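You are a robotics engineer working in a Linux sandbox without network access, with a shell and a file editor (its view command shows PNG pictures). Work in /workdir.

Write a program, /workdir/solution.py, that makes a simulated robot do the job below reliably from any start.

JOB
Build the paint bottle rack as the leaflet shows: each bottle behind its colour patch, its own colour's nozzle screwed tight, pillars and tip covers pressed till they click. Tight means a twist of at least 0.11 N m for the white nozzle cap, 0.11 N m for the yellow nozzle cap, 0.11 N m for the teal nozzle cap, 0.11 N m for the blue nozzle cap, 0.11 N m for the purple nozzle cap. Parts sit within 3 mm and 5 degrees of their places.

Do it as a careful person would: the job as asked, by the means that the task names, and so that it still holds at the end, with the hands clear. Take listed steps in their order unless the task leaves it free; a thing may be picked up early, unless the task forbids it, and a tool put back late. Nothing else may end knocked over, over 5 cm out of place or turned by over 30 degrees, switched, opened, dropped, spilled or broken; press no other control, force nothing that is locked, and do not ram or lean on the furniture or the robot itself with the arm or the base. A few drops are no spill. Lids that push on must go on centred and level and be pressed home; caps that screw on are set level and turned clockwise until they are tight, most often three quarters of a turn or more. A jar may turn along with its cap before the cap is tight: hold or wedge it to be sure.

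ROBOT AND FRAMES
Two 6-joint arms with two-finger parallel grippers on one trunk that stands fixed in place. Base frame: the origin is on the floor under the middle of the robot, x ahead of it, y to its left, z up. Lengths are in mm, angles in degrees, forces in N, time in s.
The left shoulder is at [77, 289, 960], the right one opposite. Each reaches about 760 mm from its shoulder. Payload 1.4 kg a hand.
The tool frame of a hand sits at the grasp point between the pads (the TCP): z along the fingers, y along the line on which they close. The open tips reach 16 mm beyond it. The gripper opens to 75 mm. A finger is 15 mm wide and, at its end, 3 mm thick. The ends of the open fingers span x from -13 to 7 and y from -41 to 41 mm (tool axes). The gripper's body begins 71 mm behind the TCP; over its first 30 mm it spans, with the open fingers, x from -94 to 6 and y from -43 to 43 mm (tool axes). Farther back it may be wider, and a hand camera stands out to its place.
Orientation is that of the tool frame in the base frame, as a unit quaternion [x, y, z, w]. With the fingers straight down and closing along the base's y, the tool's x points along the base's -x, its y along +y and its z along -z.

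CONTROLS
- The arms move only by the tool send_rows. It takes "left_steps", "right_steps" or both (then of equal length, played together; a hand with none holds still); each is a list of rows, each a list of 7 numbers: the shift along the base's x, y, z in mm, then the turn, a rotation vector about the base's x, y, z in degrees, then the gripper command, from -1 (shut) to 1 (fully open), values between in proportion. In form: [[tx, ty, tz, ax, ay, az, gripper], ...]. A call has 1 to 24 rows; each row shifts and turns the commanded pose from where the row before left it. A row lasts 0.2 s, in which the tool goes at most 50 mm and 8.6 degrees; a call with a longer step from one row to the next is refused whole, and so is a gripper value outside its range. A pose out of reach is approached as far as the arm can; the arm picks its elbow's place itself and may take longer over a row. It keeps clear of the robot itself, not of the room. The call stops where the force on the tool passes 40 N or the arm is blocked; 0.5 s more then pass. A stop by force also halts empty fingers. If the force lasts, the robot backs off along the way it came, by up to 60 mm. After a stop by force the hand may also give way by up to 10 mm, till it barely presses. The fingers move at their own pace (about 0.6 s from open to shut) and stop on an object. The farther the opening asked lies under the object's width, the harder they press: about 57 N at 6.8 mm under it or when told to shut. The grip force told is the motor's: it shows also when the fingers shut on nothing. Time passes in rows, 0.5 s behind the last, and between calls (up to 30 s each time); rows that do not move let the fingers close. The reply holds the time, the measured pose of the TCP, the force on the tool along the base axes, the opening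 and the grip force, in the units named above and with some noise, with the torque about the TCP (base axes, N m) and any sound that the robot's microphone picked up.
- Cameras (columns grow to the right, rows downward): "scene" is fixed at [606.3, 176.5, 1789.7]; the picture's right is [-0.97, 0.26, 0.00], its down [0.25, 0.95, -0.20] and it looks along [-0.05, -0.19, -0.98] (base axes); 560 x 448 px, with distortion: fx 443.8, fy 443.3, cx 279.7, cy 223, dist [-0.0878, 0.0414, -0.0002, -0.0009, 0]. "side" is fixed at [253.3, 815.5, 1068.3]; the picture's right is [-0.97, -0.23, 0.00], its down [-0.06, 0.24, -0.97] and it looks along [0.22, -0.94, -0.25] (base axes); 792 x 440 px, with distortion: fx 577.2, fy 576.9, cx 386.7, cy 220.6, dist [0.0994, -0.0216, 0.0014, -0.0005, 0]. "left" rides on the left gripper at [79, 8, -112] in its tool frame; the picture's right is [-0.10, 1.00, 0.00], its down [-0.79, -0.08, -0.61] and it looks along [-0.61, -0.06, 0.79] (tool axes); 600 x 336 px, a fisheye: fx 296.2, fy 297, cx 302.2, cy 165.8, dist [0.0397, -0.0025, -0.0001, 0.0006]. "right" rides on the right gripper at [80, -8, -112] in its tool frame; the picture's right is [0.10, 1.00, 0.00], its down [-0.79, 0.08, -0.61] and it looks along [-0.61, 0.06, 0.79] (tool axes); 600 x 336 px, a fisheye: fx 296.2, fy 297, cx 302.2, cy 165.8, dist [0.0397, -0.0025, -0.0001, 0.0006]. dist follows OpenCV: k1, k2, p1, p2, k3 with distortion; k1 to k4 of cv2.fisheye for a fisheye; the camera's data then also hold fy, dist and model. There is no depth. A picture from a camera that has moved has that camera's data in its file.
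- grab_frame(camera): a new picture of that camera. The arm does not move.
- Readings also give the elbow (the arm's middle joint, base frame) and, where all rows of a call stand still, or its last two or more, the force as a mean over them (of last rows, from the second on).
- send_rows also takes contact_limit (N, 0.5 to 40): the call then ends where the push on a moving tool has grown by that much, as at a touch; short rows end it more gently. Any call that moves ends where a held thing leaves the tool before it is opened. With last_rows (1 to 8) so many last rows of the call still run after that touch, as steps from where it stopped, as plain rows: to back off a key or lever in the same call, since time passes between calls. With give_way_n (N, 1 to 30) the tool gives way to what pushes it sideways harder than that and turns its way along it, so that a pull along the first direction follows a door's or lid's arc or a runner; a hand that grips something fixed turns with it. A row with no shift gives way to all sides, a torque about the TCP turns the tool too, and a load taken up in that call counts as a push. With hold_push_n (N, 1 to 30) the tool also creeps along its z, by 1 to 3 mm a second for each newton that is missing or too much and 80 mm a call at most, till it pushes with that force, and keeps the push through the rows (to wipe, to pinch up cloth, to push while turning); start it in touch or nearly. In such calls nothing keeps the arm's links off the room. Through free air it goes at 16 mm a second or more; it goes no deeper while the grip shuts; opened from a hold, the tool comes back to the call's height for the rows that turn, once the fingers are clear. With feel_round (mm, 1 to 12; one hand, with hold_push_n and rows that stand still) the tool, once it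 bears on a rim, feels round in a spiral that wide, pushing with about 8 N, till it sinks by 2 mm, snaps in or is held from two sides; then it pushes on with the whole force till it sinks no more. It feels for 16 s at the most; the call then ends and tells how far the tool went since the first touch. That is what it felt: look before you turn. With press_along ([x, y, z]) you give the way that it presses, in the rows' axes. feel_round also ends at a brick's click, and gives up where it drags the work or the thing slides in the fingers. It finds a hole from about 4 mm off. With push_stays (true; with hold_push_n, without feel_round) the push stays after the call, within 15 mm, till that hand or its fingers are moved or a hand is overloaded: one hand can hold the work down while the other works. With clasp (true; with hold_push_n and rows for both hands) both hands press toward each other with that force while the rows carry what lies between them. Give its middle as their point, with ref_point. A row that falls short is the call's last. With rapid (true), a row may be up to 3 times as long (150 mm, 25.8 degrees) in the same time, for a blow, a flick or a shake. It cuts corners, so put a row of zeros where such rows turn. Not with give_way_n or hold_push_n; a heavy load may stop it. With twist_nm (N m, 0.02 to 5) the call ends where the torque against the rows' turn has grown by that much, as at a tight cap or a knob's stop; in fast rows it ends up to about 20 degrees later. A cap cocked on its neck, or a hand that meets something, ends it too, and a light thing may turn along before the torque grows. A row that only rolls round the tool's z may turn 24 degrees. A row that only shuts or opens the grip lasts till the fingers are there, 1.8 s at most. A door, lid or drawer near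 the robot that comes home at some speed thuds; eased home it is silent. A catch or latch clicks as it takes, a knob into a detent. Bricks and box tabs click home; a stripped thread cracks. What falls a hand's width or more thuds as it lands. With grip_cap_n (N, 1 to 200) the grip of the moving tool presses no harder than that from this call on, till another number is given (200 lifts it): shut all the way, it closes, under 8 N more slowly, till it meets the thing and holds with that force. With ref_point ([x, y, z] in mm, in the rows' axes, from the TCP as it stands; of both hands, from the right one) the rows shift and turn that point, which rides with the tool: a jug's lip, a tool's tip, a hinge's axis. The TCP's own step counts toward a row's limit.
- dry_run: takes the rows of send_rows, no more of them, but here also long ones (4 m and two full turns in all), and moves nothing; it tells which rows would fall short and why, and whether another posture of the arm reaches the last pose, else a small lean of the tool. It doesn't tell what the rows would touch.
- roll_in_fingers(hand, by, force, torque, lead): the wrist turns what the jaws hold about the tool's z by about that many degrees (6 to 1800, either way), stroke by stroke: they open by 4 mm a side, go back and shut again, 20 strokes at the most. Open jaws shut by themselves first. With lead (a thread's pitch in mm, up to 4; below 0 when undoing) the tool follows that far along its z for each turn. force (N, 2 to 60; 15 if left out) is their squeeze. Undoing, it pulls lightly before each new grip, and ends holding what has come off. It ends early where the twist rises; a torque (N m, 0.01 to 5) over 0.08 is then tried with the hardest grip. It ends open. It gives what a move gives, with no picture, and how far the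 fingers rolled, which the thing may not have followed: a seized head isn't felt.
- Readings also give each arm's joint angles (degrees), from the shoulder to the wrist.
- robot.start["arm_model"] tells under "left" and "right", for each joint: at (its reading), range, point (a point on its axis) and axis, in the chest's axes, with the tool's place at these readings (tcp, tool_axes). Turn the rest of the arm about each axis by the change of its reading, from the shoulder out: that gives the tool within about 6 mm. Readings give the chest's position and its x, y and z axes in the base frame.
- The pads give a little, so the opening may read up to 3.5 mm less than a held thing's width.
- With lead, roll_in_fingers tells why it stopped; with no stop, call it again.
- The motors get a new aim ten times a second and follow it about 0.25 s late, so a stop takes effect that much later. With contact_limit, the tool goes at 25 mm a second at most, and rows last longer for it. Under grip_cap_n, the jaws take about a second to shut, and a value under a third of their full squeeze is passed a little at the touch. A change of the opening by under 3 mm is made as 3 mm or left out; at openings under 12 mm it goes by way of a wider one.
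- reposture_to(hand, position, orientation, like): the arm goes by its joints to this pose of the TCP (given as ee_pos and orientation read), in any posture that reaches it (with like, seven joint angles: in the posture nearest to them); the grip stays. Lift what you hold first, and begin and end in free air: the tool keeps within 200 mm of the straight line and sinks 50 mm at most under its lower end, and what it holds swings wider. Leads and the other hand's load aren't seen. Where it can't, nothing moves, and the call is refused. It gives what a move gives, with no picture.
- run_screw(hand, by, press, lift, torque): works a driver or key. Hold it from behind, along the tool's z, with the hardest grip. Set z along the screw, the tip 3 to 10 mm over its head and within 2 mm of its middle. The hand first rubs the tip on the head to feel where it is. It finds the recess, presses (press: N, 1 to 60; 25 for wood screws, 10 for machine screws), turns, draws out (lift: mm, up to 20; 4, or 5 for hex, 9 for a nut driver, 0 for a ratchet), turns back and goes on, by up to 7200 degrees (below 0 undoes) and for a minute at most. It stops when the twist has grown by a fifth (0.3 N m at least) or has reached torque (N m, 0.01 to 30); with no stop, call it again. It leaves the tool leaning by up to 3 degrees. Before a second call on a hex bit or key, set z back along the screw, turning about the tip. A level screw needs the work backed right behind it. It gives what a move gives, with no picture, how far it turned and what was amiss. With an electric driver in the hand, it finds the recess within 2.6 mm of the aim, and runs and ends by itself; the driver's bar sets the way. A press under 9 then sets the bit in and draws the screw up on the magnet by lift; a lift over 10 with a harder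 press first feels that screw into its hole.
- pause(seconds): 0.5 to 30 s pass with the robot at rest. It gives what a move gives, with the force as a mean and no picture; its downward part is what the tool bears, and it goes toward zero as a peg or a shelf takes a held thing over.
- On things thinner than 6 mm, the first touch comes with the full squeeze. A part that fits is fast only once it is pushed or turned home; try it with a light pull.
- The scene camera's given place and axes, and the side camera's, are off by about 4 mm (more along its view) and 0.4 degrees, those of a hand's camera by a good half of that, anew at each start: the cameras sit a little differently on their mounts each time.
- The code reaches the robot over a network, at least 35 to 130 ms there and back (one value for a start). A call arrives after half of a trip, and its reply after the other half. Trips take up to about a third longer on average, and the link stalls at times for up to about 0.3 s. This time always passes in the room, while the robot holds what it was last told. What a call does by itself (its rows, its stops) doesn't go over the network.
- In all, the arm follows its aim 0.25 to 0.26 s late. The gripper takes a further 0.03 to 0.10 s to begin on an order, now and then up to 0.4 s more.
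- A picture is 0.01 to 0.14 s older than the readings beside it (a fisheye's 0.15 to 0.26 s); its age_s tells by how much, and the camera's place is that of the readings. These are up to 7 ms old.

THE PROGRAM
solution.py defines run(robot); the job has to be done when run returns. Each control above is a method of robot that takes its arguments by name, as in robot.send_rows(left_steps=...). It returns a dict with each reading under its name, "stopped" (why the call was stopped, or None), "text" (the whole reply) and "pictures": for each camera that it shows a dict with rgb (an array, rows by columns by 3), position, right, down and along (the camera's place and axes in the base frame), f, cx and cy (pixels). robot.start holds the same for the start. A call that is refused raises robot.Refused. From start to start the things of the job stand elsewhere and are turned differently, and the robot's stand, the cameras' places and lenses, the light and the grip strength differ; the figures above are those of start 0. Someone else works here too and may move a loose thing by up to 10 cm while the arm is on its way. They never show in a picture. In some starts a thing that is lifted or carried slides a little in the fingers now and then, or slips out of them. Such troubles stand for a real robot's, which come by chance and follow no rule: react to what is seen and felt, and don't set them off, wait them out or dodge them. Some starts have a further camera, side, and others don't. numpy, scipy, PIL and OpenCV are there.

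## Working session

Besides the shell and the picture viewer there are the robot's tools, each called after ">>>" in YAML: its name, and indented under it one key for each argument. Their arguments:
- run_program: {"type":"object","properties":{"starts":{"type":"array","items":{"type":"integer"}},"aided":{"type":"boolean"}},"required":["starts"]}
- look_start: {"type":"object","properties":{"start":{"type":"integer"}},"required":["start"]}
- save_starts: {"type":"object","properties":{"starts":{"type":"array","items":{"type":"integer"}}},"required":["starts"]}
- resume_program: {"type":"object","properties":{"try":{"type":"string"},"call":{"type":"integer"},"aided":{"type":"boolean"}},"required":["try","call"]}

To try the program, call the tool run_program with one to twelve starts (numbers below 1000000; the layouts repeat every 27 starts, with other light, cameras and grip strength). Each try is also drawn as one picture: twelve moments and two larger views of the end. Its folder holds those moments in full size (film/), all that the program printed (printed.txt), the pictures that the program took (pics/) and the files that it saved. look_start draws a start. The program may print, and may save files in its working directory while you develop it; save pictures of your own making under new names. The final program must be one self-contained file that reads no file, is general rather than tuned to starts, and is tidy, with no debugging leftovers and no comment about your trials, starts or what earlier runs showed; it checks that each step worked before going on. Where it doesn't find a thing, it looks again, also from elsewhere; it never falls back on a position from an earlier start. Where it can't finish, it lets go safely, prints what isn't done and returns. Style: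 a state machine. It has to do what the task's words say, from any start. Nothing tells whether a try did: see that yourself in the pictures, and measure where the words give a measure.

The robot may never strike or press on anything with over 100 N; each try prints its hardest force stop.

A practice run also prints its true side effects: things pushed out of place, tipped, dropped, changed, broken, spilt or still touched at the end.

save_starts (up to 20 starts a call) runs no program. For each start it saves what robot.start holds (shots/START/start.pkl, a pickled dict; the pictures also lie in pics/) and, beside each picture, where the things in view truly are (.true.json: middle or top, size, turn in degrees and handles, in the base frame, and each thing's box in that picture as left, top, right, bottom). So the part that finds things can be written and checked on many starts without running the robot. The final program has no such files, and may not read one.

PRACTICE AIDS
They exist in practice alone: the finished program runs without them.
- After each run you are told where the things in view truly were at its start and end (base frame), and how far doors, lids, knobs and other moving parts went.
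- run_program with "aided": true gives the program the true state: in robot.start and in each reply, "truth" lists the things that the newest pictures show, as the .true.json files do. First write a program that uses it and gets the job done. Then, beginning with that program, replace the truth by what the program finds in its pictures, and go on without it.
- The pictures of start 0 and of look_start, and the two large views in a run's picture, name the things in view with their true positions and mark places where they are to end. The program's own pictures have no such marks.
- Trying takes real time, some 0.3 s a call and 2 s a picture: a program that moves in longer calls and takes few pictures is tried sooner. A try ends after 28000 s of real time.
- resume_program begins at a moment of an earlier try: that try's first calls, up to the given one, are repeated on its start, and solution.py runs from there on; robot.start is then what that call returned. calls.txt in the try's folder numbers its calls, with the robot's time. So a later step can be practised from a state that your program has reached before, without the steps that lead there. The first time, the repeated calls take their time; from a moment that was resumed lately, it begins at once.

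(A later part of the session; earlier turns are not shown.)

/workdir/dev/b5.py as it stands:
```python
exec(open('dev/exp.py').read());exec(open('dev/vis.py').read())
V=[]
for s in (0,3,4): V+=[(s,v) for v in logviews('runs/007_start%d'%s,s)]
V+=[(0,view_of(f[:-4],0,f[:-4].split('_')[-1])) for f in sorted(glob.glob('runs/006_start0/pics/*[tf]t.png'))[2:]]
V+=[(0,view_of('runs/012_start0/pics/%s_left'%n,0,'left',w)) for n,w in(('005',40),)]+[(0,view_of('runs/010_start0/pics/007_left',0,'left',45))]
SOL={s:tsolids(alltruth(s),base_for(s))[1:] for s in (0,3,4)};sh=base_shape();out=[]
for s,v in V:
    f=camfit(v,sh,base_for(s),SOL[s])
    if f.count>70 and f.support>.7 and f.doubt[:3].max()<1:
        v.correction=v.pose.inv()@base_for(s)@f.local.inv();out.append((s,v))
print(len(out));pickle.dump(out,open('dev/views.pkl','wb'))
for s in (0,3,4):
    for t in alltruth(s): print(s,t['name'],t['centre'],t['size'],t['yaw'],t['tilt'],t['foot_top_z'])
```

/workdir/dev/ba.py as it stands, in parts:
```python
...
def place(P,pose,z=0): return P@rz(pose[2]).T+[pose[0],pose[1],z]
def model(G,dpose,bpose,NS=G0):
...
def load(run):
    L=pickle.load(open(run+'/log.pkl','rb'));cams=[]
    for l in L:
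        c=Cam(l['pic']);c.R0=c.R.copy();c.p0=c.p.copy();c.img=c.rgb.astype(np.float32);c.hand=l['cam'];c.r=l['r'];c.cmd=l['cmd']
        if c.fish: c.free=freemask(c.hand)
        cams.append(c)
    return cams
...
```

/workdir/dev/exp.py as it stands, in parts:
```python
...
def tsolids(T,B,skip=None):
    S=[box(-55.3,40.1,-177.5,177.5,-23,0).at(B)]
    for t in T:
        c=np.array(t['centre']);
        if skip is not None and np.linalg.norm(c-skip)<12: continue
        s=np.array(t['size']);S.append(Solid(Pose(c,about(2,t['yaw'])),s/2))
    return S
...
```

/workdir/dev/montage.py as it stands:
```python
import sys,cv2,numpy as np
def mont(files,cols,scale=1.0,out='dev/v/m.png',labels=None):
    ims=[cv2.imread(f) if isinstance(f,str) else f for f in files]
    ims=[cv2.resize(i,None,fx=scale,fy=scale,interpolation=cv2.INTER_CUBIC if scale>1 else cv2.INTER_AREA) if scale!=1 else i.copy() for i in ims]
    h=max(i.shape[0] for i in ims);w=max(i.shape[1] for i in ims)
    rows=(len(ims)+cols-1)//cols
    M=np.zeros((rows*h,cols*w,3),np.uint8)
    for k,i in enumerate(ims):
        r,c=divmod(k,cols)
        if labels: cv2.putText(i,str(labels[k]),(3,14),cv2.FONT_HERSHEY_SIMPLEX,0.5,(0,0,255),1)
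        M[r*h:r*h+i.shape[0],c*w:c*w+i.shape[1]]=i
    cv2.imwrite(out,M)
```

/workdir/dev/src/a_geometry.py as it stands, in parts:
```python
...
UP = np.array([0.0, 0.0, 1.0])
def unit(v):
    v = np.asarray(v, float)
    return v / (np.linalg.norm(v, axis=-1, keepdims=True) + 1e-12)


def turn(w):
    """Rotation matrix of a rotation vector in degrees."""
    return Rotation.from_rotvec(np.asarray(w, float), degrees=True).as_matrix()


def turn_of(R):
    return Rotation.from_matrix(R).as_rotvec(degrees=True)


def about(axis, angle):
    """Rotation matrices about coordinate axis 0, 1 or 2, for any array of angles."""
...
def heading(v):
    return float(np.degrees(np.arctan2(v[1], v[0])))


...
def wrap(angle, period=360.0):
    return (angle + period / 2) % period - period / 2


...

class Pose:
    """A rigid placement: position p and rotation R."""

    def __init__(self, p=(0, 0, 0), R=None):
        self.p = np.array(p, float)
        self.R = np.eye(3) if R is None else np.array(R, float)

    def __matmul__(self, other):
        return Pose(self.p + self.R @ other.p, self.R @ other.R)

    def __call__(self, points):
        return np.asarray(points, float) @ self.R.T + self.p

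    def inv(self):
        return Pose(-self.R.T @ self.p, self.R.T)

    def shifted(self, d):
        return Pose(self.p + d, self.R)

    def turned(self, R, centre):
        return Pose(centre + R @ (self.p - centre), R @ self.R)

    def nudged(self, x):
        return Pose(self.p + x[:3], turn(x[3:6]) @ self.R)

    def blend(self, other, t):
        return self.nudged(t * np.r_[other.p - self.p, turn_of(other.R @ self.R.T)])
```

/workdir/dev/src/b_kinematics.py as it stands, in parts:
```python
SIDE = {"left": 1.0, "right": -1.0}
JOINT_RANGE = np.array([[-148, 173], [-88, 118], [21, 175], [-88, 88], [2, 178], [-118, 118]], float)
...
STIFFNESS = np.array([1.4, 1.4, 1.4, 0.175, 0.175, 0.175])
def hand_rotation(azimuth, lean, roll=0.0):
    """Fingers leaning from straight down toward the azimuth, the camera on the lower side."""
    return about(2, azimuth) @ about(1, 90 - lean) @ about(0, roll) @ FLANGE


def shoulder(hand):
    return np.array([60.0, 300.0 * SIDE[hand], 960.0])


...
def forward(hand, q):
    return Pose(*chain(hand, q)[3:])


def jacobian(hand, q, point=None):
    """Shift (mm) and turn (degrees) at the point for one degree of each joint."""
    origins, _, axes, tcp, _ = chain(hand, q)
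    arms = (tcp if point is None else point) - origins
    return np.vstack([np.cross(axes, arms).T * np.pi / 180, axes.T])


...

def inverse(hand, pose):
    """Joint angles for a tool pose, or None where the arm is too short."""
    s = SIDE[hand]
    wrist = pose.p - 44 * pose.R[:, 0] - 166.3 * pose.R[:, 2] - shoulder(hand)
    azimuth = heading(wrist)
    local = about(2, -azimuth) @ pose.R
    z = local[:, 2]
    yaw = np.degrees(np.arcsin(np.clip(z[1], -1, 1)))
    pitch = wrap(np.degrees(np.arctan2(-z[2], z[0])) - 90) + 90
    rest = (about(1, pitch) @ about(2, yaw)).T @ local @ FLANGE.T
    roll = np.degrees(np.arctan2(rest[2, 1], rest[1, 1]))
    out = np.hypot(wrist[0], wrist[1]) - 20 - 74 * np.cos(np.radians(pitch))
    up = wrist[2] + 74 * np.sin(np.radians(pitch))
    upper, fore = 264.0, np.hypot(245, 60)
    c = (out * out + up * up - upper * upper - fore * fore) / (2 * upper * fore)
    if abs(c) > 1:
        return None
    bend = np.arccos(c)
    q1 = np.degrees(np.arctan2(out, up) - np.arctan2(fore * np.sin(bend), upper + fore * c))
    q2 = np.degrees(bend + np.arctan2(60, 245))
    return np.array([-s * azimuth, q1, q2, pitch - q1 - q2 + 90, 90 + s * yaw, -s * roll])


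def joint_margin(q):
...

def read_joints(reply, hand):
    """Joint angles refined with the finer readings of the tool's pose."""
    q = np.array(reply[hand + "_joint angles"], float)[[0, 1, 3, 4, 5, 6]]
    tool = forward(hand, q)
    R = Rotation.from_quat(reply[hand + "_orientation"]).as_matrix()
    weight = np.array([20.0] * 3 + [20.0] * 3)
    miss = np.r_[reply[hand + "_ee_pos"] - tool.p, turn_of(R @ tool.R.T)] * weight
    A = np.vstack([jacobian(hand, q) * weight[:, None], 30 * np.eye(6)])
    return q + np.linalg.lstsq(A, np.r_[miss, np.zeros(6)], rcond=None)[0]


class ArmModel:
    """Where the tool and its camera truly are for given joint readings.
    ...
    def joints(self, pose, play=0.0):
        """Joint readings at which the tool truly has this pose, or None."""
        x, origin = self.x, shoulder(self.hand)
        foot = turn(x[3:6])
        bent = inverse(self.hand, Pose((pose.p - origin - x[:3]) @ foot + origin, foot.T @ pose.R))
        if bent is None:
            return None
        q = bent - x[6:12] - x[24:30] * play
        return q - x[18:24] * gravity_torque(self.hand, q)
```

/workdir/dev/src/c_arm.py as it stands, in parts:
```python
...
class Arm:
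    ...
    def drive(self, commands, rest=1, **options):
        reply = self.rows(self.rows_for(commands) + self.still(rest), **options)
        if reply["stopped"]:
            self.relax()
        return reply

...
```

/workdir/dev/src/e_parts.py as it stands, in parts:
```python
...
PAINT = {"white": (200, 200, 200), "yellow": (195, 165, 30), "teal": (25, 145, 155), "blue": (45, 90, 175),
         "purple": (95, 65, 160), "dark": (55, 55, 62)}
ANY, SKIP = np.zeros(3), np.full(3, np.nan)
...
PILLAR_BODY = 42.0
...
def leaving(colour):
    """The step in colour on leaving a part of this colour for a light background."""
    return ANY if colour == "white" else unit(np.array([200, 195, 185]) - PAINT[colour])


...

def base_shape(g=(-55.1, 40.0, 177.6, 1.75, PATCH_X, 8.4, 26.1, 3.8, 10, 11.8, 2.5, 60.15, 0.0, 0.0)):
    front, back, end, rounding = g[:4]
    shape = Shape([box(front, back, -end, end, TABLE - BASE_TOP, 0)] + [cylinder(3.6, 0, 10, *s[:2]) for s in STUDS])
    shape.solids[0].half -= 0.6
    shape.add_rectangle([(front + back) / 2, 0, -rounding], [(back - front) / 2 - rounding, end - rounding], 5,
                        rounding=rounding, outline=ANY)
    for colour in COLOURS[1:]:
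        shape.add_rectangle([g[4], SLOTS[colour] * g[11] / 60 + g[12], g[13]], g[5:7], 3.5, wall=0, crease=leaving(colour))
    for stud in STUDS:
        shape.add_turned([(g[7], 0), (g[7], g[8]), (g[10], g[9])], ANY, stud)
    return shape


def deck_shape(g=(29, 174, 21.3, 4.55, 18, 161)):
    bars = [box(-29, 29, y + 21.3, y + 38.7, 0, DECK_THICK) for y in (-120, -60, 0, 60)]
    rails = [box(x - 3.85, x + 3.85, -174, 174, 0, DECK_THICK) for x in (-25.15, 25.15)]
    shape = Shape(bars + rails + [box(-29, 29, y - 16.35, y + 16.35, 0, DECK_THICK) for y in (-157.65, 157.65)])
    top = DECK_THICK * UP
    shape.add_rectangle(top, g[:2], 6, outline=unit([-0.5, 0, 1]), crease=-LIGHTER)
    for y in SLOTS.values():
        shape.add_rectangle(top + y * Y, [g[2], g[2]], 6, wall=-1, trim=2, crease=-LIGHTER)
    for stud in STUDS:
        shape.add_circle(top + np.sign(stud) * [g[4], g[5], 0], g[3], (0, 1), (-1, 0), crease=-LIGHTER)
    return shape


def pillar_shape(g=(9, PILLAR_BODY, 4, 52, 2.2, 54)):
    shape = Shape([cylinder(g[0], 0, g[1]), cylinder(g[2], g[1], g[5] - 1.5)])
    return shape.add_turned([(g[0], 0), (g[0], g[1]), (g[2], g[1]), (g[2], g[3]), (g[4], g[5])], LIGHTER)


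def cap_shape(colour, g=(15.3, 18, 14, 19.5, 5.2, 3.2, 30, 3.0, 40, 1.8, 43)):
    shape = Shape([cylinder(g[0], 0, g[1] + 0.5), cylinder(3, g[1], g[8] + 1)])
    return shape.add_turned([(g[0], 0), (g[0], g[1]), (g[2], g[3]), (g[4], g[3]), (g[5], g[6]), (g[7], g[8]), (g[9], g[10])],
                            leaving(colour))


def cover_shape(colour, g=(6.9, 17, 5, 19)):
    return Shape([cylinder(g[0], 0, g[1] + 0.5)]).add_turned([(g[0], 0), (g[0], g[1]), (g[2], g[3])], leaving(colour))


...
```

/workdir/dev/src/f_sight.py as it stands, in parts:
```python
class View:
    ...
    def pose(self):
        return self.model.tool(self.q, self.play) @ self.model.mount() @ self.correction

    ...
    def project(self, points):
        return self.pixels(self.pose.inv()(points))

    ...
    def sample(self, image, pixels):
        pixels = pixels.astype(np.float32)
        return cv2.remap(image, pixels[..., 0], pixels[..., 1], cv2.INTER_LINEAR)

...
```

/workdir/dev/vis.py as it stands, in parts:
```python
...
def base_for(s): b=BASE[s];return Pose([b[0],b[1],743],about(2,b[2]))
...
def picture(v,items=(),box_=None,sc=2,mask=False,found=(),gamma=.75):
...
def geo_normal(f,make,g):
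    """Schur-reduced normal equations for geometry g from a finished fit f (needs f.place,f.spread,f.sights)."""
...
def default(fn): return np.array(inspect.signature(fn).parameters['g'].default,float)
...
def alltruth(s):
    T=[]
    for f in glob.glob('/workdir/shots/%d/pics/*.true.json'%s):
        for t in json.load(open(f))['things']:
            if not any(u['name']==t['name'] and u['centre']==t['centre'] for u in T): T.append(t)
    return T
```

```bash
cd /workdir; sed -i 's/g=(-55.1, 40.0, 177.6, 1.75, PATCH_X, 8.4, 26.1, 3.8, 10, 11.8, 2.5, 60.15, 0.0, 0.0)/g=(-55.3, 40.0, 177.65, 2.1, -42.85, 8.4, 26.07, 3.88, 9.93, 11.7, 2.48, 60.08, 0.15, -0.2)/; s/g=(29, 174, 21.3, 4.55, 18, 161)/g=(28.85, 174.1, 21.35, 4.6, 18, 161)/' dev/src/e_parts.py; python3 dev/b5.py | head -1; cat > dev/b6.py <<'EOF'
exec(open('dev/exp.py').read());exec(open('dev/vis.py').read())
V=pickle.load(open('dev/views.pkl','rb'))
KIND={'pillar':(lambda c,g:pillar_shape(g),pillar_shape,54,9),'cap':(cap_shape,cap_shape,43,15.5),'cover':(cover_shape,cover_shape,19,7),'bottle':(bottle_shape,bottle_shape,109,20)}
ims=[]
for kind in sys.argv[1:]:
  mk,fn,L,Rr=KIND[kind];g=default(fn);g0=g.copy();state={}
  for it in range(4):
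    A=np.eye(len(g))*.3;b=(g-g0)*.3
    for s in (0,3,4):
      for ti,t in enumerate(alltruth(s)):
        if kind not in t['name']: continue
        col=t['name'].split()[0];c=np.array(t['centre']);cache={}
        def make(gg):
            k=gg.tobytes()
            if k not in cache: cache[k]=mk(col,gg)
            return cache[k]
        sol=tsolids(alltruth(s),base_for(s),c)
        vs=sorted([v for ss,v in V if ss==s and v.sample(v.room,v.project(c)[None,None])[0,0]>12],key=lambda v:np.linalg.norm(v.pose.p-c))[:12]
        if len(vs)<3: continue
        inv=[v.pose.inv() for v in vs];best=None
        for flip in ((0,180) if t['tilt'] and it==0 else (state.get((s,ti),(0,))[0],)):
            def world(x,flip=flip):
                R=about(2,t['yaw']+flip+x[2])@about(1,t['tilt']);z=720+(Rr if t['tilt'] else L/2)+x[3]
                return Pose(np.r_[c[:2]+x[:2],z]-R[:,2]*L/2,R)
            pl=lambda x,world=world:[i@world(x) for i in inv];sp=np.array([4,4,5,.15]);si=[(v,make(g),sol) for v in vs]
            f=Fit(si,pl,sp,(5,3,2,1.5) if it==0 else (2,1.5),start=state[s,ti][1] if it else None);f.place,f.spread,f.sights,f.flip=pl,sp,si,flip
            if best is None or f.support>best.support: best=f
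        f=best;state[s,ti]=(f.flip,f.x)
        if f.support>.5: a,bb=geo_normal(f,make,g);A+=a;b+=bb
        if it==3:
            print(s,t['name'],t['tilt'],f.flip,f.x,'%.2f'%f.support,round(np.linalg.norm(vs[0].pose.p-c)))
            u=vs[0].project(c).astype(int);w=130 if kind=='bottle' else 65;ims.append(picture(vs[0],[(make(g),f.place(f.x)[0])],(int(np.clip(u[0]-w/2,0,600-w)),int(np.clip(u[1]-w/2,0,336-w)),w,w),260//w,found=f.found[:1]))
    g=g-np.linalg.solve(A,b);print(kind,g,np.sqrt(np.diag(np.linalg.inv(A))))
mont(ims[:36],6)
EOF
time python3 dev/b6.py pillar cap cover
```

```text
127
pillar [ 8.87 41.98  3.96 51.88  2.09 53.82] [0.01 0.03 0.01 0.06 0.08 0.05]
pillar [ 8.83 41.97  3.93 51.85  2.06 53.76] [0.01 0.03 0.02 0.06 0.08 0.05]
pillar [ 8.82 41.97  3.92 51.84  2.04 53.74] [0.01 0.03 0.01 0.06 0.08 0.05]
0 rack pillar 0 0 [-0.8   0.66  0.05  0.55] 0.87 148
0 rack pillar 0 0 [-1.11  0.78  0.    0.51] 0.89 161
0 rack pillar 90 0 [ 0.04  0.55 -0.31  0.69] 0.86 248
0 rack pillar 90 0 [0.8  0.49 0.24 0.33] 0.92 250
3 rack pillar 90 0 [-1.28  0.97 -0.1   0.69] 0.97 351
3 rack pillar 90 0 [-0.74  0.43 -0.04  0.36] 0.98 249
3 rack pillar 90 0 [-0.35  0.16 -0.07  0.29] 0.96 241
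3 rack pillar 90 0 [0.36 0.67 0.28 0.68] 0.81 230
4 rack pillar 90 0 [ 0.12 -0.04 -0.09  0.27] 0.96 242
4 rack pillar 0 0 [-0.37 -0.6   0.06  0.32] 0.84 224
4 rack pillar 90 0 [-1.79 -0.66 -0.31  0.5 ] 0.92 240
4 rack pillar 0 0 [-2.2   0.04  0.01  0.43] 0.89 211
pillar [ 8.82 41.97  3.91 51.84  2.03 53.74] [0.01 0.03 0.01 0.06 0.06 0.05]
cap [15.29 16.82 14.55 18.88  5.39  3.25 30.08  2.93 40.    1.64 42.59] [0.02 0.11 0.11 0.1  0.11 0.07 0.6  0.05 0.03 0.09 0.08]
cap [15.29 16.4  14.28 18.59  5.54  3.28 30.23  2.9  39.84  1.39 42.49] [0.02 0.21 0.07 0.07 0.1  0.08 0.61 0.07 0.27 0.11 0.08]
cap [15.3  16.07 13.97 18.11  5.67  3.28 30.23  2.86 39.66  1.21 42.45] [0.02 0.14 0.07 0.07 0.1  0.08 0.56 0.06 0.22 0.11 0.08]
0 white nozzle cap 90 0 [ 1.83 -0.76  1.53 -0.23] 0.77 313
0 yellow nozzle cap 90 0 [ 0.22  3.83 -4.25  0.18] 0.58 510
0 teal nozzle cap 90 0 [ 0.81  2.42 -0.1   0.1 ] 0.82 440
3 white nozzle cap 90 0 [ 1.36 -0.72  2.03 -0.16] 0.70 304
3 yellow nozzle cap 90 0 [ 0.37  0.76  0.57 -0.21] 0.68 299
3 teal nozzle cap 90 0 [0.11 0.52 0.3  0.06] 0.85 273
4 white nozzle cap 90 0 [ -2.32  -4.7  -13.46   0.08] 0.64 527
4 yellow nozzle cap 90 0 [-2.54 -0.47 -0.04 -0.2 ] 0.60 288
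4 teal nozzle cap 90 0 [-3.08 -1.41 -0.57  0.05] 0.65 386
cap [15.28 16.1  14.   17.85  5.79  3.27 30.32  2.82 39.65  1.14 42.52] [0.02 0.04 0.05 0.06 0.09 0.08 0.56 0.06 0.22 0.11 0.08]
cover [ 6.72 17.31  4.75 19.3 ] [0.02 0.09 0.21 0.16]
cover [ 6.66 17.45  4.59 19.46] [0.02 0.09 0.16 0.14]
cover [ 6.64 17.48  4.52 19.53] [0.02 0.03 0.24 0.17]
0 white tip cover 0 0 [1.43 1.44 0.   0.64] 0.96 423
0 yellow tip cover 0 0 [1.95 1.62 0.   0.63] 0.78 414
0 teal tip cover 0 0 [ 1.84  0.27  0.   -0.04] 0.90 276
3 white tip cover 0 0 [ 0.72  0.51 -0.    0.56] 0.98 364
3 yellow tip cover 0 0 [0.93 0.81 0.   0.46] 0.75 417
3 teal tip cover 0 0 [0.8  0.47 0.01 0.02] 0.95 351
4 white tip cover 0 0 [-3.37 -2.54  0.    0.45] 0.94 378
4 yellow tip cover 0 0 [-2.81 -1.38 -0.01  0.23] 0.80 268
4 teal tip cover 0 0 [-3.31 -0.22  0.01  0.  ] 0.88 339
cover [ 6.63 17.52  4.48 19.57] [0.02 0.09 0.24 0.17]
real	0m20.655s
user	0m20.280s
sys	0m0.174s
```

View /workdir/dev/v/m.png

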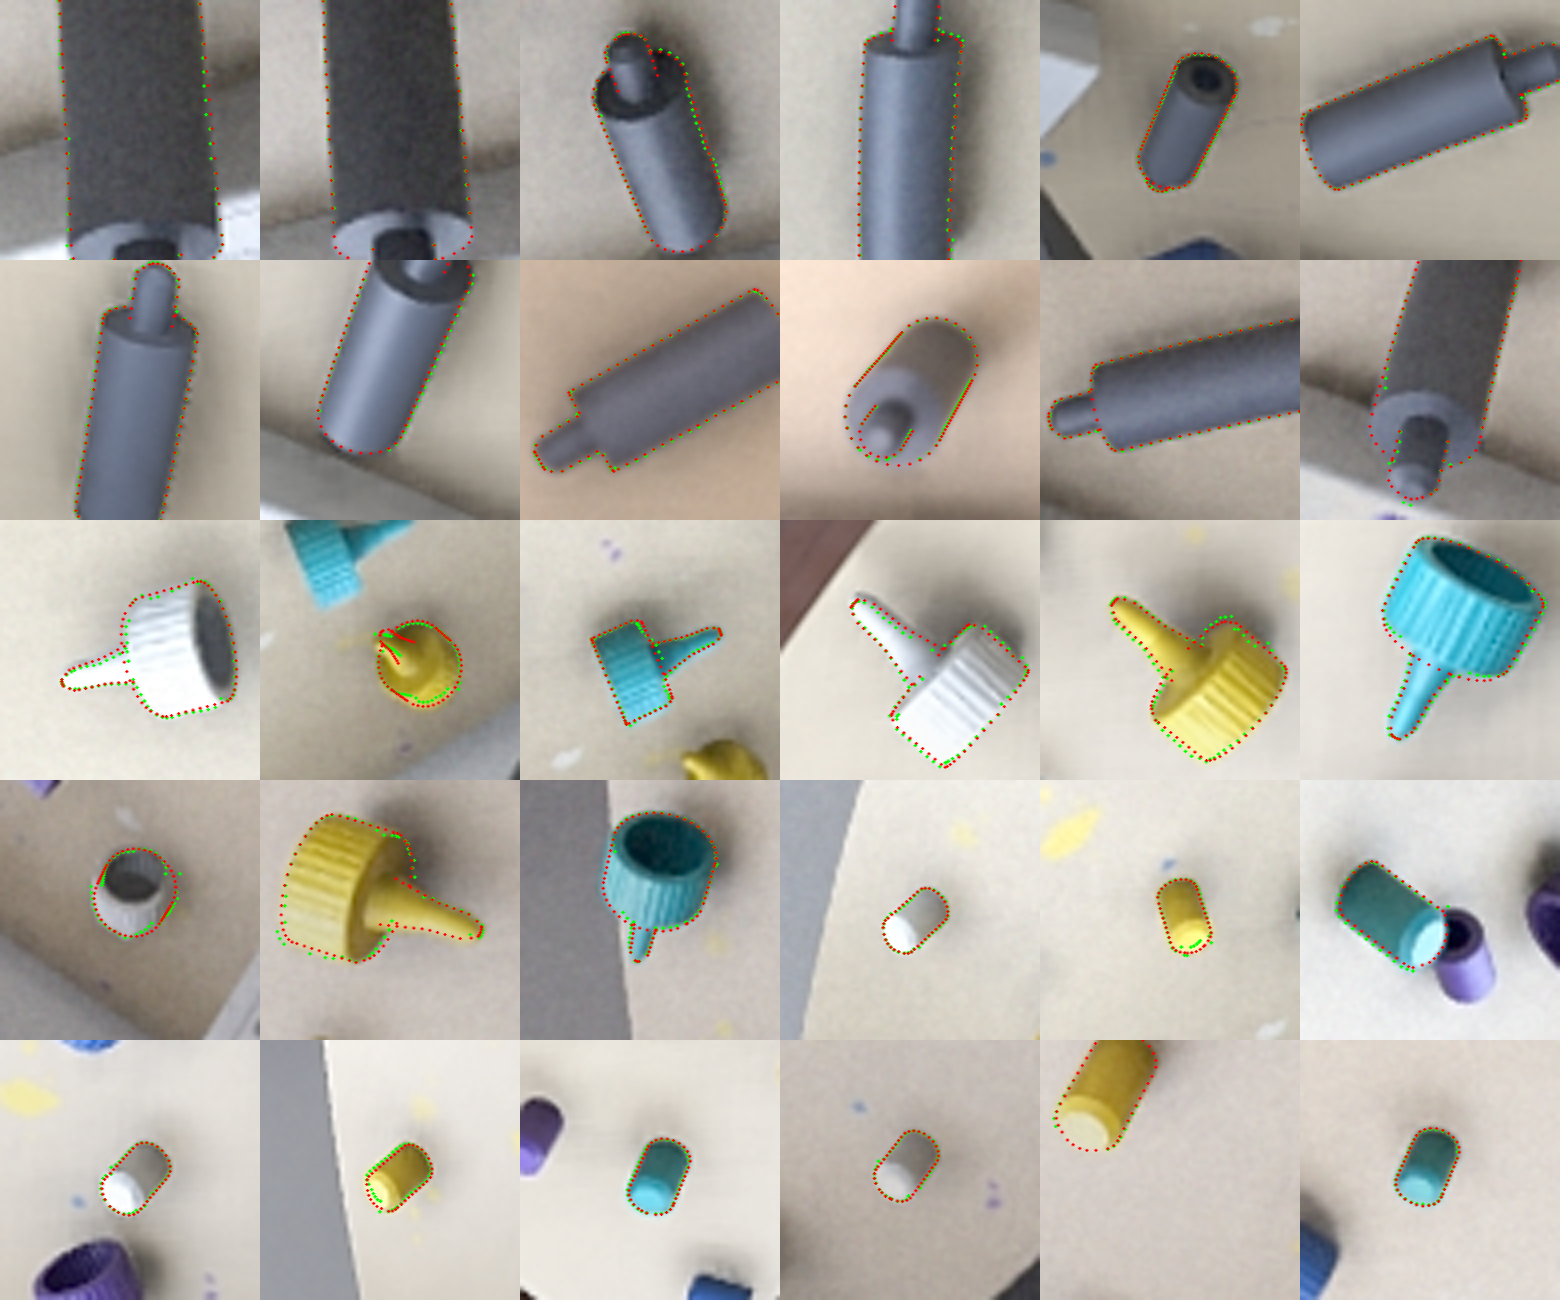

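```bash
cd /workdir; python3 - <<'EOF'
s=open('dev/src/e_parts.py').read()
s=s.replace("g=(9, PILLAR_BODY, 4, 52, 2.2, 54)","g=(8.85, PILLAR_BODY, 3.92, 51.85, 2.05, 53.8)").replace("g=(15.3, 18, 14, 19.5, 5.2, 3.2, 30, 3.0, 40, 1.8, 43)","g=(15.3, 16.1, 14, 17.9, 5.7, 3.27, 30.3, 2.8, 39.7, 1.2, 42.5)").replace("g=(6.9, 17, 5, 19)","g=(6.7, 17.3, 4.6, 19.2)")
s=s.replace('''    return ANY if colour == "white" else unit(np.array([200, 195, 185]) - PAINT[colour])''','''    step = np.array([200, 195, 185]) - PAINT[colour]
    return ANY if colour == "white" else unit(step - 0.8 * step.mean())''')
open('dev/src/e_parts.py','w').write(s)
EOF
cat > solution.py <<'EOF'
exec(open('/workdir/dev/exp.py').read())
def run(robot):
    a=Arm(robot,'left');rng=np.random.default_rng(1);log=[]
    q0=a.model.joints(Pose([560,130,930],hand_rotation(-10,50)))
    a.drive([a.q+(q0-a.q)*(i+1)/10 for i in range(10)],1)
    F=np.array([.2,1.3,.8,.7,.6,.6])
    def rec(tag,t,cmds,rest=1):
        qb=a.q.copy();a.drive(cmds,rest);log.append((tag,t,qb,np.array(cmds),a.q.copy(),a.reply['left_joint angles']))
    for k in range(8):
        for s in (1,-1):
            t=q0+rng.uniform(-.4,.4,6);rec('back%d'%s,t,[t-s*(2*F+.3),t-s*(2*F+.3),t+s*F])
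    for k in range(10):
        t=q0+rng.uniform(-.4,.4,6);rec('slow',t,[t-(2*F+.3),t-(2*F+.3),t+.3*F,t+.65*F,t+F])
    for k in range(10):
        t=q0+rng.uniform(-.4,.4,6);rec('dither',t,[t+F*A*(-1)**i for i,A in enumerate(np.linspace(2.6,1.1,12))]+[t])
    for k in range(8):
        t=q0+rng.uniform(-.4,.4,6);rec('dither2',t,[t+F*A*(-1)**(i//2) for i,A in enumerate(np.repeat(np.linspace(2,1.1,10),2))]+[t])
    for s in (1,-1):
        a.drive([q0-s*3*F]*2,0);c=a.q+s*.7*F
        for k in range(22):
            c=c+s*.09*F;rec('ramp%d'%s,c,[c],0)
    for A in np.repeat([1.2,1.5,1.8,2.1,2.4,2.8],3):
      for s in (1,-1):
        t=a.q.copy();a.drive([t],0);rec('pulse',s*A,[t+s*A*F,t],0)
    pickle.dump(log,open('log.pkl','wb'))
EOF
```

```text
(no output)
```

>>> run_program:
  starts: [0,3]

```text
start 0: the program ran to its end; ended at 275 s after 181 calls; force stops 0; side effects: none; picture: runs/013_start0/film.png
truly, at the start (base frame, mm): rack deck middle [399.0, -4.0, 738.0], turned -87.0 degrees; white square bottle middle [388.0, 232.0, 774.0], turned -173.0 degrees; yellow square bottle middle [498.0, 247.0, 774.0], turned -83.0 degrees; teal square bottle middle [382.0, 304.0, 774.0], turned -69.0 degrees; blue square bottle middle [617.0, 241.0, 774.0], turned -90.0 degrees; purple square bottle middle [456.0, 319.0, 774.0], turned -175.0 degrees; rack pillar middle [499.0, 143.0, 747.0], turned -108.0 degrees; rack pillar middle [470.0, 59.0, 747.0], turned -108.0 degrees; rack pillar middle [483.0, -65.0, 729.0], turned 173.0 degrees; rack pillar middle [480.0, -162.0, 729.0], turned -154.0 degrees; white nozzle cap middle [371.0, -273.0, 735.0], turned -102.0 degrees; white tip cover middle [638.0, -320.0, 729.0], turned -123.0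 degrees; yellow nozzle cap middle [777.0, -221.0, 735.0], turned -168.0 degrees; yellow tip cover middle [648.0, -258.0, 729.0], turned -108.0 degrees; teal nozzle cap middle [695.0, -210.0, 735.0], turned 81.0 degrees; teal tip cover middle [467.0, -232.0, 729.0], turned -112.0 degrees
truly, at the end (base frame, mm): rack deck middle [399.0, -4.0, 738.0], turned -87.0 degrees; white square bottle middle [388.0, 232.0, 774.0], turned -173.0 degrees; yellow square bottle middle [498.0, 247.0, 774.0], turned -83.0 degrees; teal square bottle middle [382.0, 304.0, 774.0], turned -69.0 degrees; blue square bottle middle [617.0, 241.0, 774.0], turned -90.0 degrees; purple square bottle middle [456.0, 319.0, 774.0], turned -175.0 degrees; rack pillar middle [499.0, 143.0, 747.0], turned -108.0 degrees; rack pillar middle [470.0, 59.0, 747.0], turned -108.0 degrees; rack pillar middle [483.0, -65.0, 729.0], turned 173.0 degrees; rack pillar middle [480.0, -162.0, 729.0], turned -154.0 degrees; white nozzle cap middle [371.0, -273.0, 735.0], turned -102.0 degrees; white tip cover middle [638.0, -320.0, 729.0], turned -123.0 degrees; yellow nozzle cap middle [777.0, -221.0, 735.0], turned -168.0 degrees; yellow tip cover middle [648.0, -258.0, 729.0], turned -108.0 degrees; teal nozzle cap middle [695.0, -210.0, 735.0], turned 81.0 degrees; teal tip cover middle [467.0, -232.0, 729.0], turned -112.0 degrees

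start 3: the program ran to its end; ended at 276 s after 181 calls; force stops 0; side effects: none; picture: runs/013_start3/film.png
truly, at the start (base frame, mm): rack deck middle [334.0, 34.0, 738.0], turned -88.0 degrees; white square bottle middle [339.0, 258.0, 774.0], turned -84.0 degrees; yellow square bottle middle [438.0, 275.0, 774.0], turned 79.0 degrees; teal square bottle middle [332.0, 354.0, 774.0], turned -88.0 degrees; blue square bottle middle [597.0, 302.0, 774.0], turned -112.0 degrees; purple square bottle middle [473.0, 351.0, 774.0], turned -120.0 degrees; rack pillar middle [516.0, 242.0, 729.0], turned 18.0 degrees; rack pillar middle [422.0, 138.0, 729.0], turned 140.0 degrees; rack pillar middle [417.0, 28.0, 729.0], turned -107.0 degrees; rack pillar middle [437.0, -86.0, 729.0], turned -165.0 degrees; white nozzle cap middle [300.0, -220.0, 735.0], turned 176.0 degrees; white tip cover middle [561.0, -229.0, 729.0], turned -58.0 degrees; yellow nozzle cap middle [362.0, -198.0, 735.0], turned 180.0 degrees; yellow tip cover middle [574.0, -324.0, 729.0], turned -113.0 degrees; teal nozzle cap middle [435.0, -143.0, 735.0], turned -13.0 degrees; teal tip cover middle [369.0, -274.0, 729.0], turned -122.0 degrees
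truly, at the end (base frame, mm): rack deck middle [334.0, 34.0, 738.0], turned -88.0 degrees; white square bottle middle [339.0, 258.0, 774.0], turned -84.0 degrees; yellow square bottle middle [438.0, 275.0, 774.0], turned 79.0 degrees; teal square bottle middle [332.0, 354.0, 774.0], turned -88.0 degrees; blue square bottle middle [597.0, 302.0, 774.0], turned -112.0 degrees; purple square bottle middle [473.0, 351.0, 774.0], turned -120.0 degrees; rack pillar middle [516.0, 242.0, 729.0], turned 18.0 degrees; rack pillar middle [422.0, 138.0, 729.0], turned 140.0 degrees; rack pillar middle [417.0, 28.0, 729.0], turned -107.0 degrees; rack pillar middle [437.0, -86.0, 729.0], turned -165.0 degrees; white nozzle cap middle [300.0, -220.0, 735.0], turned 176.0 degrees; white tip cover middle [561.0, -229.0, 729.0], turned -58.0 degrees; yellow nozzle cap middle [362.0, -198.0, 735.0], turned 180.0 degrees; yellow tip cover middle [574.0, -324.0, 729.0], turned -113.0 degrees; teal nozzle cap middle [435.0, -143.0, 735.0], turned -13.0 degrees; teal tip cover middle [369.0, -274.0, 729.0], turned -122.0 degrees
```

```bash
cd /workdir; cat > dev/b7.py <<'EOF'
import pickle,numpy as np
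np.set_printoptions(precision=2,suppress=True,linewidth=200)
for s in (0,3):
    L=pickle.load(open('runs/013_start%d/log.pkl'%s,'rb'))
    for tag in ('back1','back-1','slow','dither','dither2'):
        e=np.array([l[4]-l[1] for l in L if l[0]==tag])[1:];print(s,tag,'mean',e.mean(0),'sd',e.std(0))
    for tag in ('ramp1','ramp-1'):
        R=[l for l in L if l[0]==tag];print(tag);e=np.array([l[1]-l[4] for l in R]).T
        print(e[[0,1,3,4]] if s==0 else e[[0,2,3,4]])
    R=[l for l in L if l[0]=='pulse']
    for A in (1.2,1.5,1.8,2.1,2.4,2.8):
        print('pulse',A,np.array([l[4]-l[2] for l in R if l[1]==A]).mean(0),np.array([l[4]-l[2] for l in R if l[1]==-A]).mean(0))
EOF
python3 dev/b7.py
```

```text
0 back1 mean [-0.13  0.33  0.06 -0.01 -0.13 -0.16] sd [0.06 0.07 0.25 0.23 0.15 0.14]
0 back-1 mean [-0.14  0.23 -0.14  0.36 -0.16 -0.1 ] sd [0.15 0.23 0.51 0.3  0.23 0.14]
0 slow mean [-0.04  0.13  0.08 -0.11 -0.06 -0.23] sd [0.08 0.21 0.35 0.25 0.11 0.07]
0 dither mean [ 0.07  0.27  0.33  0.13  0.03 -0.03] sd [0.07 0.21 0.13 0.17 0.1  0.1 ]
0 dither2 mean [ 0.11  0.16  0.13 -0.08 -0.1  -0.11] sd [0.1  0.09 0.16 0.17 0.1  0.12]
ramp1
[[ 0.02 -0.   -0.02 -0.02  0.08  0.15  0.07  0.1   0.12  0.04  0.07  0.07  0.09  0.17  0.12  0.1   0.12  0.15  0.12  0.16  0.16  0.22]
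 [ 0.9   0.99  1.06  1.17  1.08  0.99  1.13  1.22  1.29  1.01  1.12  0.95  1.07  1.17  1.28  0.97  1.09  1.19  1.12  1.23  1.29  1.34]
 [ 0.65  0.75  0.83  0.93  0.9   0.69  0.74  0.88  0.92  0.93  1.    0.95  1.01  1.08  1.11  0.79  0.89  0.93  0.89  0.86  0.92  0.98]
 [ 0.46  0.44  0.47  0.53  0.7   0.73  0.77  0.85  0.91  0.64  0.73  0.64  0.69  0.8   0.84  0.4   0.45  0.48  0.55  0.61  0.66  0.71]]
ramp-1
[[ 0.01  0.06 -0.01 -0.02 -0.08 -0.08 -0.03 -0.15 -0.14 -0.06 -0.11 -0.14 -0.12 -0.17 -0.13 -0.14 -0.12 -0.2  -0.25 -0.29 -0.22 -0.17]
 [-0.89 -0.94 -1.04 -1.19 -1.28 -1.39 -1.45 -1.56 -1.66 -1.35 -1.44 -1.54 -1.65 -1.75 -1.57 -1.56 -1.68 -1.79 -1.85 -1.9  -1.52 -1.63]
 [-0.58 -0.65 -0.59 -0.63 -0.72 -0.78 -0.89 -0.81 -0.88 -0.51 -0.61 -0.57 -0.6  -0.73 -0.64 -0.65 -0.66 -0.76 -0.8  -0.89 -0.82 -0.88]
 [-0.49 -0.05 -0.19 -0.24 -0.29 -0.34 -0.32 -0.43 -0.49 -0.15 -0.22 -0.28 -0.33 -0.35 -0.34 -0.39 -0.37 -0.4  -0.5  -0.58 -0.56 -0.42]]
pulse 1.2 [0.05 0.02 0.01 0.04 0.01 0.03] [-0.06 -0.02 -0.02  0.02 -0.04 -0.09]
pulse 1.5 [ 0.03  0.03  0.19  0.01  0.03 -0.01] [-0.   -0.   -0.   -0.12 -0.02 -0.09]
pulse 1.8 [0.02 0.24 0.04 0.05 0.   0.  ] [-0.02 -0.02 -0.21 -0.   -0.13 -0.08]
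pulse 2.1 [0.04 0.26 0.26 0.25 0.11 0.08] [-0.03 -0.11 -0.24 -0.04 -0.27 -0.09]
pulse 2.4 [0.04 0.57 0.89 0.15 0.1  0.07] [-0.11 -0.37 -0.13 -0.22 -0.45 -0.35]
pulse 2.8 [0.09 1.66 0.88 0.91 0.47 0.33] [-0.   -1.26 -0.69 -0.59 -0.72 -0.58]
3 back1 mean [ 0.02  0.45  0.28 -0.04  0.03 -0.09] sd [0.07 0.13 0.29 0.24 0.15 0.1 ]
3 back-1 mean [ 0.05 -0.1  -0.01  0.19  0.06  0.03] sd [0.08 0.25 0.32 0.16 0.23 0.16]
3 slow mean [-0.04  0.14  0.12 -0.16 -0.03 -0.15] sd [0.11 0.1  0.23 0.16 0.08 0.11]
3 dither mean [ 0.06  0.41  0.33  0.13 -0.01  0.03] sd [0.11 0.15 0.19 0.14 0.13 0.09]
3 dither2 mean [ 0.03  0.06  0.29 -0.11 -0.18 -0.08] sd [0.08 0.25 0.43 0.22 0.12 0.09]
ramp1
[[-0.04 -0.03  0.    0.01  0.02 -0.   -0.03  0.1   0.05  0.04  0.12  0.11  0.15  0.1   0.1   0.11  0.13  0.1   0.15  0.21  0.21  0.15]
 [ 0.66  0.54  0.64  0.74  0.75  0.71  0.73  0.54  0.57  0.66  0.65  0.42  0.48  0.48  0.52  0.62  0.35  0.45  0.49  0.56  0.59  0.66]
 [ 0.62  0.74  0.74  0.76  0.82  0.88  0.93  0.98  1.06  1.02  1.1   1.13  1.19  1.19  1.25  1.28  1.33  1.32  1.37  1.42  1.55  0.79]
 [ 0.4   0.45  0.5   0.58  0.61  0.56  0.5   0.57  0.61  0.56  0.62  0.65  0.7   0.37  0.42  0.5   0.54  0.37  0.54  0.62  0.63  0.4 ]]
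ramp-1
[[-0.14 -0.12 -0.13 -0.05 -0.07 -0.15 -0.06 -0.17 -0.1  -0.07 -0.15 -0.18 -0.22 -0.12 -0.15 -0.24 -0.18 -0.28 -0.3  -0.26 -0.26 -0.27]
 [-0.67 -0.73 -0.79 -0.81 -0.87 -0.97 -0.94 -0.98 -0.74 -0.8  -0.83 -0.47 -0.56 -0.66 -0.67 -0.74 -0.81 -0.8  -0.77 -0.56 -0.62 -0.59]
 [-0.42 -0.45 -0.51 -0.62 -0.67 -0.65 -0.71 -0.75 -0.81 -0.87 -0.86 -0.93 -0.99 -0.84 -0.81 -0.86 -0.89 -0.7  -0.75 -0.81 -0.87 -0.95]
 [-0.38 -0.35 -0.4  -0.46 -0.51 -0.58 -0.41 -0.48 -0.5  -0.39 -0.42 -0.5  -0.53 -0.31 -0.27 -0.4  -0.39 -0.5  -0.56 -0.54 -0.54 -0.61]]
pulse 1.2 [ 0.05  0.    0.03 -0.01  0.04 -0.01] [-0.01  0.01 -0.03  0.02  0.   -0.03]
pulse 1.5 [ 0.05  0.07  0.11 -0.01  0.02 -0.01] [ 0.02 -0.   -0.01  0.01 -0.07 -0.09]
pulse 1.8 [-0.01  0.26  0.08  0.01  0.04 -0.02] [-0.   -0.15 -0.05 -0.03 -0.01 -0.11]
pulse 2.1 [0.05 0.3  0.61 0.04 0.09 0.02] [-0.08 -0.49 -0.02 -0.04 -0.23 -0.27]
pulse 2.4 [0.07 0.76 0.54 0.19 0.17 0.1 ] [-0.03 -0.58  0.01 -0.4  -0.28 -0.28]
pulse 2.8 [0.03 1.98 0.6  0.69 0.39 0.49] [-0.01 -1.02 -0.42 -0.99 -0.5  -0.62]
```

```bash
cd /workdir; python3 - <<'EOF'
s=open('dev/src/a_geometry.py').read()
i=s.index('class Pose:')
s=s[:i]+'''class Pose:
    """A rigid placement, or an array of them: position p and rotation R."""

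    def __init__(self, p=(0, 0, 0), R=None):
        self.p = np.array(p, float)
        self.R = np.eye(3) if R is None else np.array(R, float)

    def __matmul__(self, other):
        return Pose(self.p + (self.R @ other.p[..., None])[..., 0], self.R @ other.R)

    def __call__(self, points):
        p = self.p if self.p.ndim == 1 else self.p[..., None, :]
        return np.asarray(points, float) @ np.swapaxes(self.R, -1, -2) + p

    def __getitem__(self, index):
        return Pose(self.p[index], self.R[index])

    def inv(self):
        back = np.swapaxes(self.R, -1, -2)
        return Pose(-(back @ self.p[..., None])[..., 0], back)

    def shifted(self, d):
        return Pose(self.p + d, self.R)

    def turned(self, R, centre):
        return Pose(centre + R @ (self.p - centre), R @ self.R)

    def nudged(self, x):
        return Pose(self.p + x[:3], turn(x[3:6]) @ self.R)

    def to(self, other):
        """The nudge that leads to the other pose."""
        return np.r_[other.p - self.p, turn_of(other.R @ self.R.T)]


def spin(angle):
    """Poses turned about the upright axis."""
    return Pose(np.zeros(np.shape(angle) + (3,)), about(2, angle))
'''
s=s.replace("return float(np.degrees(np.arctan2(v[1], v[0])))","return np.degrees(np.arctan2(v[..., 1], v[..., 0]))")
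open('dev/src/a_geometry.py','w').write(s)

s=open('dev/src/b_kinematics.py').read()
i=s.index('def inverse(');j=s.index('def read_joints')
s=s[:i]+'''def inverse(hand, pose):
    """Joint angles for any array of tool poses; the elbow reads below its range where the arm is too short."""
    s = SIDE[hand]
    wrist = pose.p - 44 * pose.R[..., 0] - 166.3 * pose.R[..., 2] - shoulder(hand)
    azimuth = heading(wrist)
    local = about(2, -azimuth) @ pose.R
    yaw = np.degrees(np.arcsin(np.clip(local[..., 1, 2], -1, 1)))
    pitch = wrap(np.degrees(np.arctan2(-local[..., 2, 2], local[..., 0, 2])) - 90) + 90
    roll = np.degrees(np.arctan2(-local[..., 1, 0], local[..., 1, 1]))
    out = np.hypot(wrist[..., 0], wrist[..., 1]) - 20 - 74 * np.cos(np.radians(pitch))
    up = wrist[..., 2] + 74 * np.sin(np.radians(pitch))
    upper, fore = 264.0, np.hypot(245, 60)
    bend = np.arccos(np.clip((out * out + up * up - upper * upper - fore * fore) / (2 * upper * fore), -1, 1))
    q1 = np.degrees(np.arctan2(out, up) - np.arctan2(fore * np.sin(bend), upper + fore * np.cos(bend)))
    q2 = np.degrees(bend + np.arctan2(60, 245))
    return np.stack([-s * azimuth, q1, q2, pitch - q1 - q2 + 90, 90 + s * yaw, s * roll], -1)


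def joint_margin(q):
    return np.minimum(q - JOINT_RANGE[:, 0], JOINT_RANGE[:, 1] - q).min(-1)


'''+s[j:]
s=s.replace('''true pose, or None."""''','''pose."""''').replace('has this pose, or None."""','has this pose."""').replace("        if bent is None:\n            return None\n","")
open('dev/src/b_kinematics.py','w').write(s)
EOF
cat > dev/src/c_arm.py <<'EOF'
class Trouble(Exception):
    """A step did not work out; the state that called it decides what to do next."""


class Arm:
    """Moves one arm along true poses, allowing for the friction in its soft joints."""

    def __init__(self, robot, hand):
        self.robot, self.hand = robot, hand
        self.model = ArmModel(hand)
        self.reply = robot.start
        self.q = read_joints(self.reply, hand)
        self.command = self.q.copy()
        self.lead = {1: np.array([0.17, 0.9, 0.7, 0.65, 0.6, 0.6]), -1: -np.array([0.17, 1.2, 0.8, 0.6, 0.6, 0.6])}
        self.play = np.zeros(6)
        self.seen = Pose()
        self.weight = 0.0
        self.grip = 1.0
        self.heard = ""

    @property
    def pose(self):
        """The tool's pose by the model, corrected by what was last seen nearby."""
        return self.seen @ self.model.tool(self.q, self.play)

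    @property
    def opening(self):
        return self.reply[self.hand + "_grip_width"]

    def joints(self, pose):
        return self.model.joints(self.seen.inv() @ pose, self.play)

    def take(self, reply):
        before, self.reply = self.q, reply
        self.q = read_joints(reply, self.hand)
        self.play = np.where(abs(self.q - before) > 0.3, np.sign(before - self.q), self.play)
        self.heard += " ".join(line for line in reply["text"].splitlines() if "sound" in line or "heard" in line)
        return reply

    def rows(self, rows, **options):
        for i in range(0, len(rows), 24):
            reply = self.take(self.robot.send_rows(**{self.hand + "_steps": rows[i:i + 24]}, **options))
            if reply["stopped"]:
                break
        return reply

    def still(self, count):
        return [[0.0] * 6 + [self.grip]] * count

    def rows_for(self, commands):
        rows, last = [], self.command
        for q in np.clip(commands, JOINT_RANGE[:, 0] + 0.5, JOINT_RANGE[:, 1] - 0.5):
            for parts in itertools.count(1):
                poses = forward(self.hand, np.linspace(last, q, parts + 1))
                steps = np.array([poses[i].to(poses[i + 1]) for i in range(parts)])
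                if (np.linalg.norm(steps.reshape(-1, 2, 3), axis=2) < [48, 8.4]).all():
                    break
            rows += [step + [self.grip] for step in steps.tolist()]
            last = q
        self.command = last
        return rows

    def drive(self, commands, rest=1, **options):
        """Send joint commands, one to a row; tells why they were stopped, if they were."""
        stopped = self.rows(self.rows_for(commands) + self.still(rest), **options)["stopped"]
        if stopped:
            print("STOP", stopped)
            self.resync()
        return stopped

    def resync(self):
        """Put the command where the arm stands."""
        tool = forward(self.hand, self.q)
        self.command = self.q.copy()
        self.take(self.robot.reposture_to(hand=self.hand, position=tool.p.tolist(),
                                          orientation=Rotation.from_matrix(tool.R).as_quat().tolist()))

    def spring(self, q, force, point=(0, 0, 0), twist=0.0):
        """How far the command has to lie beyond the joints for a force at a point of the tool and a twist about the upright."""
        J = jacobian(self.hand, q, forward(self.hand, q)(point))
        return (np.degrees(J[:3].T @ force) / 1000 + J[5] * twist) / STIFFNESS

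    def aim(self, q, way):
        """The command that brings each joint to q from the given way; way 0 leaves it at rest."""
        up, down = self.lead[1], self.lead[-1]
        return q + (up + down) / 2 + way * (up - down) / 2 + self.spring(q, self.weight * UP)

    def relax(self):
        self.drive([self.aim(self.q, 0)], rest=0)

    def follow(self, path, rest=1, learn=True, **options):
        """Go along joint readings, one to a row."""
        commands, start, anchor, way = [], self.q, self.q, np.zeros(6)
        for q in path:
            moving = abs(q - anchor) > 0.12
            way, anchor = np.where(moving, np.sign(q - anchor), way), np.where(moving, q, anchor)
            commands.append(self.aim(q, way))
        stopped = self.drive(commands, rest, **options)
        if learn and rest and not stopped:
            for j in np.nonzero(way * (self.q - start) > 1)[0]:
                self.lead[int(way[j])][j] += 0.3 * np.clip(path[-1][j] - self.q[j], -0.6, 0.6)
        return stopped

    def line(self, start, goal, step=25.0, twist=6.0):
        """Joint readings along a straight line of the tool."""
        way = start.to(goal)
        count = 1 + int(max(np.linalg.norm(way[:3]) / step, np.linalg.norm(way[3:]) / twist))
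        return np.array([self.joints(start.nudged(way * (i + 1) / count)) for i in range(count)])

    def move(self, goal, step=25.0, **options):
        path = self.line(self.pose, goal, step)
        if joint_margin(path).min() < 1:
            raise Trouble("out of reach")
        return self.follow(path, **options)

    def trim(self, wanted, joints, tolerance, tries=8):
        """Inch the given joints till wanted() asks for no more than the tolerance of each."""
        extra, last = np.zeros(6), np.zeros(6)
        for _ in range(tries):
            need, way = np.zeros(6), np.zeros(6)
            need[joints] = wanted()
            way[joints] = np.sign(need[joints]) * (abs(need[joints]) > tolerance)
            if not way.any():
                return True
            extra = np.where(way == last, extra, 0)
            before = self.q
            self.drive([self.aim(self.q + abs(way) * need + way * extra, way)], rest=1)
            extra, last = np.where(way * (self.q - before) < 0.08, extra + 0.15, 0), way
        return False

    def arc_to(self, point, target):
        """Turns of the shoulder, wrist pitch and wrist yaw that bring a point of the tool to the target, and their leverage."""
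        J = jacobian(self.hand, self.q, forward(self.hand, self.q)(point))[:3, [1, 3, 4]]
        J = self.pose.R @ forward(self.hand, self.q).R.T @ J
        return np.linalg.solve(J, target - self.pose(point)), J

    def line_up(self, point, target, tolerance=0.45):
        """Bring a point of the tool onto the arc along which the shoulder alone lowers it to the target."""
        _, J = self.arc_to(point, target)
        sideways = np.linalg.norm(J[:2, 1:] - np.outer(J[:2, 0], J[2, 1:] / J[2, 0]), axis=0)

        def wanted():
            turns, _ = self.arc_to(point, target)
            return turns + [6 / J[2, 0], 0, 0]

        return self.trim(wanted, [1, 3, 4], np.r_[-3.5 / J[2, 0], tolerance / sideways])

    def lower(self, point, target, beyond):
        """Lower a point of the tool with the shoulder alone, to the target and some way beyond."""
        turns, J = self.arc_to(point, target)
        shoulder_only = np.eye(6)[1]
        angles = np.linspace(0, turns[0] - beyond / J[2, 0], 6)[1:]
        return self.drive([self.aim(self.q + a * shoulder_only, shoulder_only) for a in angles], rest=1)

    def press(self, goal, point, force, rows=3, rest=1):
        """Aim at the goal and push down on a point of the tool with this force, without leaning the hand."""
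        q = self.joints(goal)
        push = 1.07 * self.spring(q, -force * UP, point)
        return self.drive(np.linspace(self.command, self.aim(q, np.tanh(push) / 2) + push, rows + 1)[1:], rest)

    def set_opening(self, width, force=None, rows=1):
        self.grip = float(np.clip(width / 37.5 - 1, -1, 1))
        return self.rows(self.still(rows), **({} if force is None else {"grip_cap_n": force}))
EOF
cat > /tmp/t.py <<'EOF'
exec(open('/workdir/dev/exp.py').read())
rng=np.random.default_rng(0)
for h in SIDE:
    q=rng.uniform([-60,0,30,-60,30,-110],[60,60,120,60,150,110],(2000,6));q=q[q[:,1]+q[:,2]<170];e=abs(inverse(h,forward(h,q))-q).max(1);print((e>1e-6).mean(),len(q))
EOF
python3 /tmp/t.py
```

```text
0.005042864346949067 1983
0.006568974229408792 1979
```

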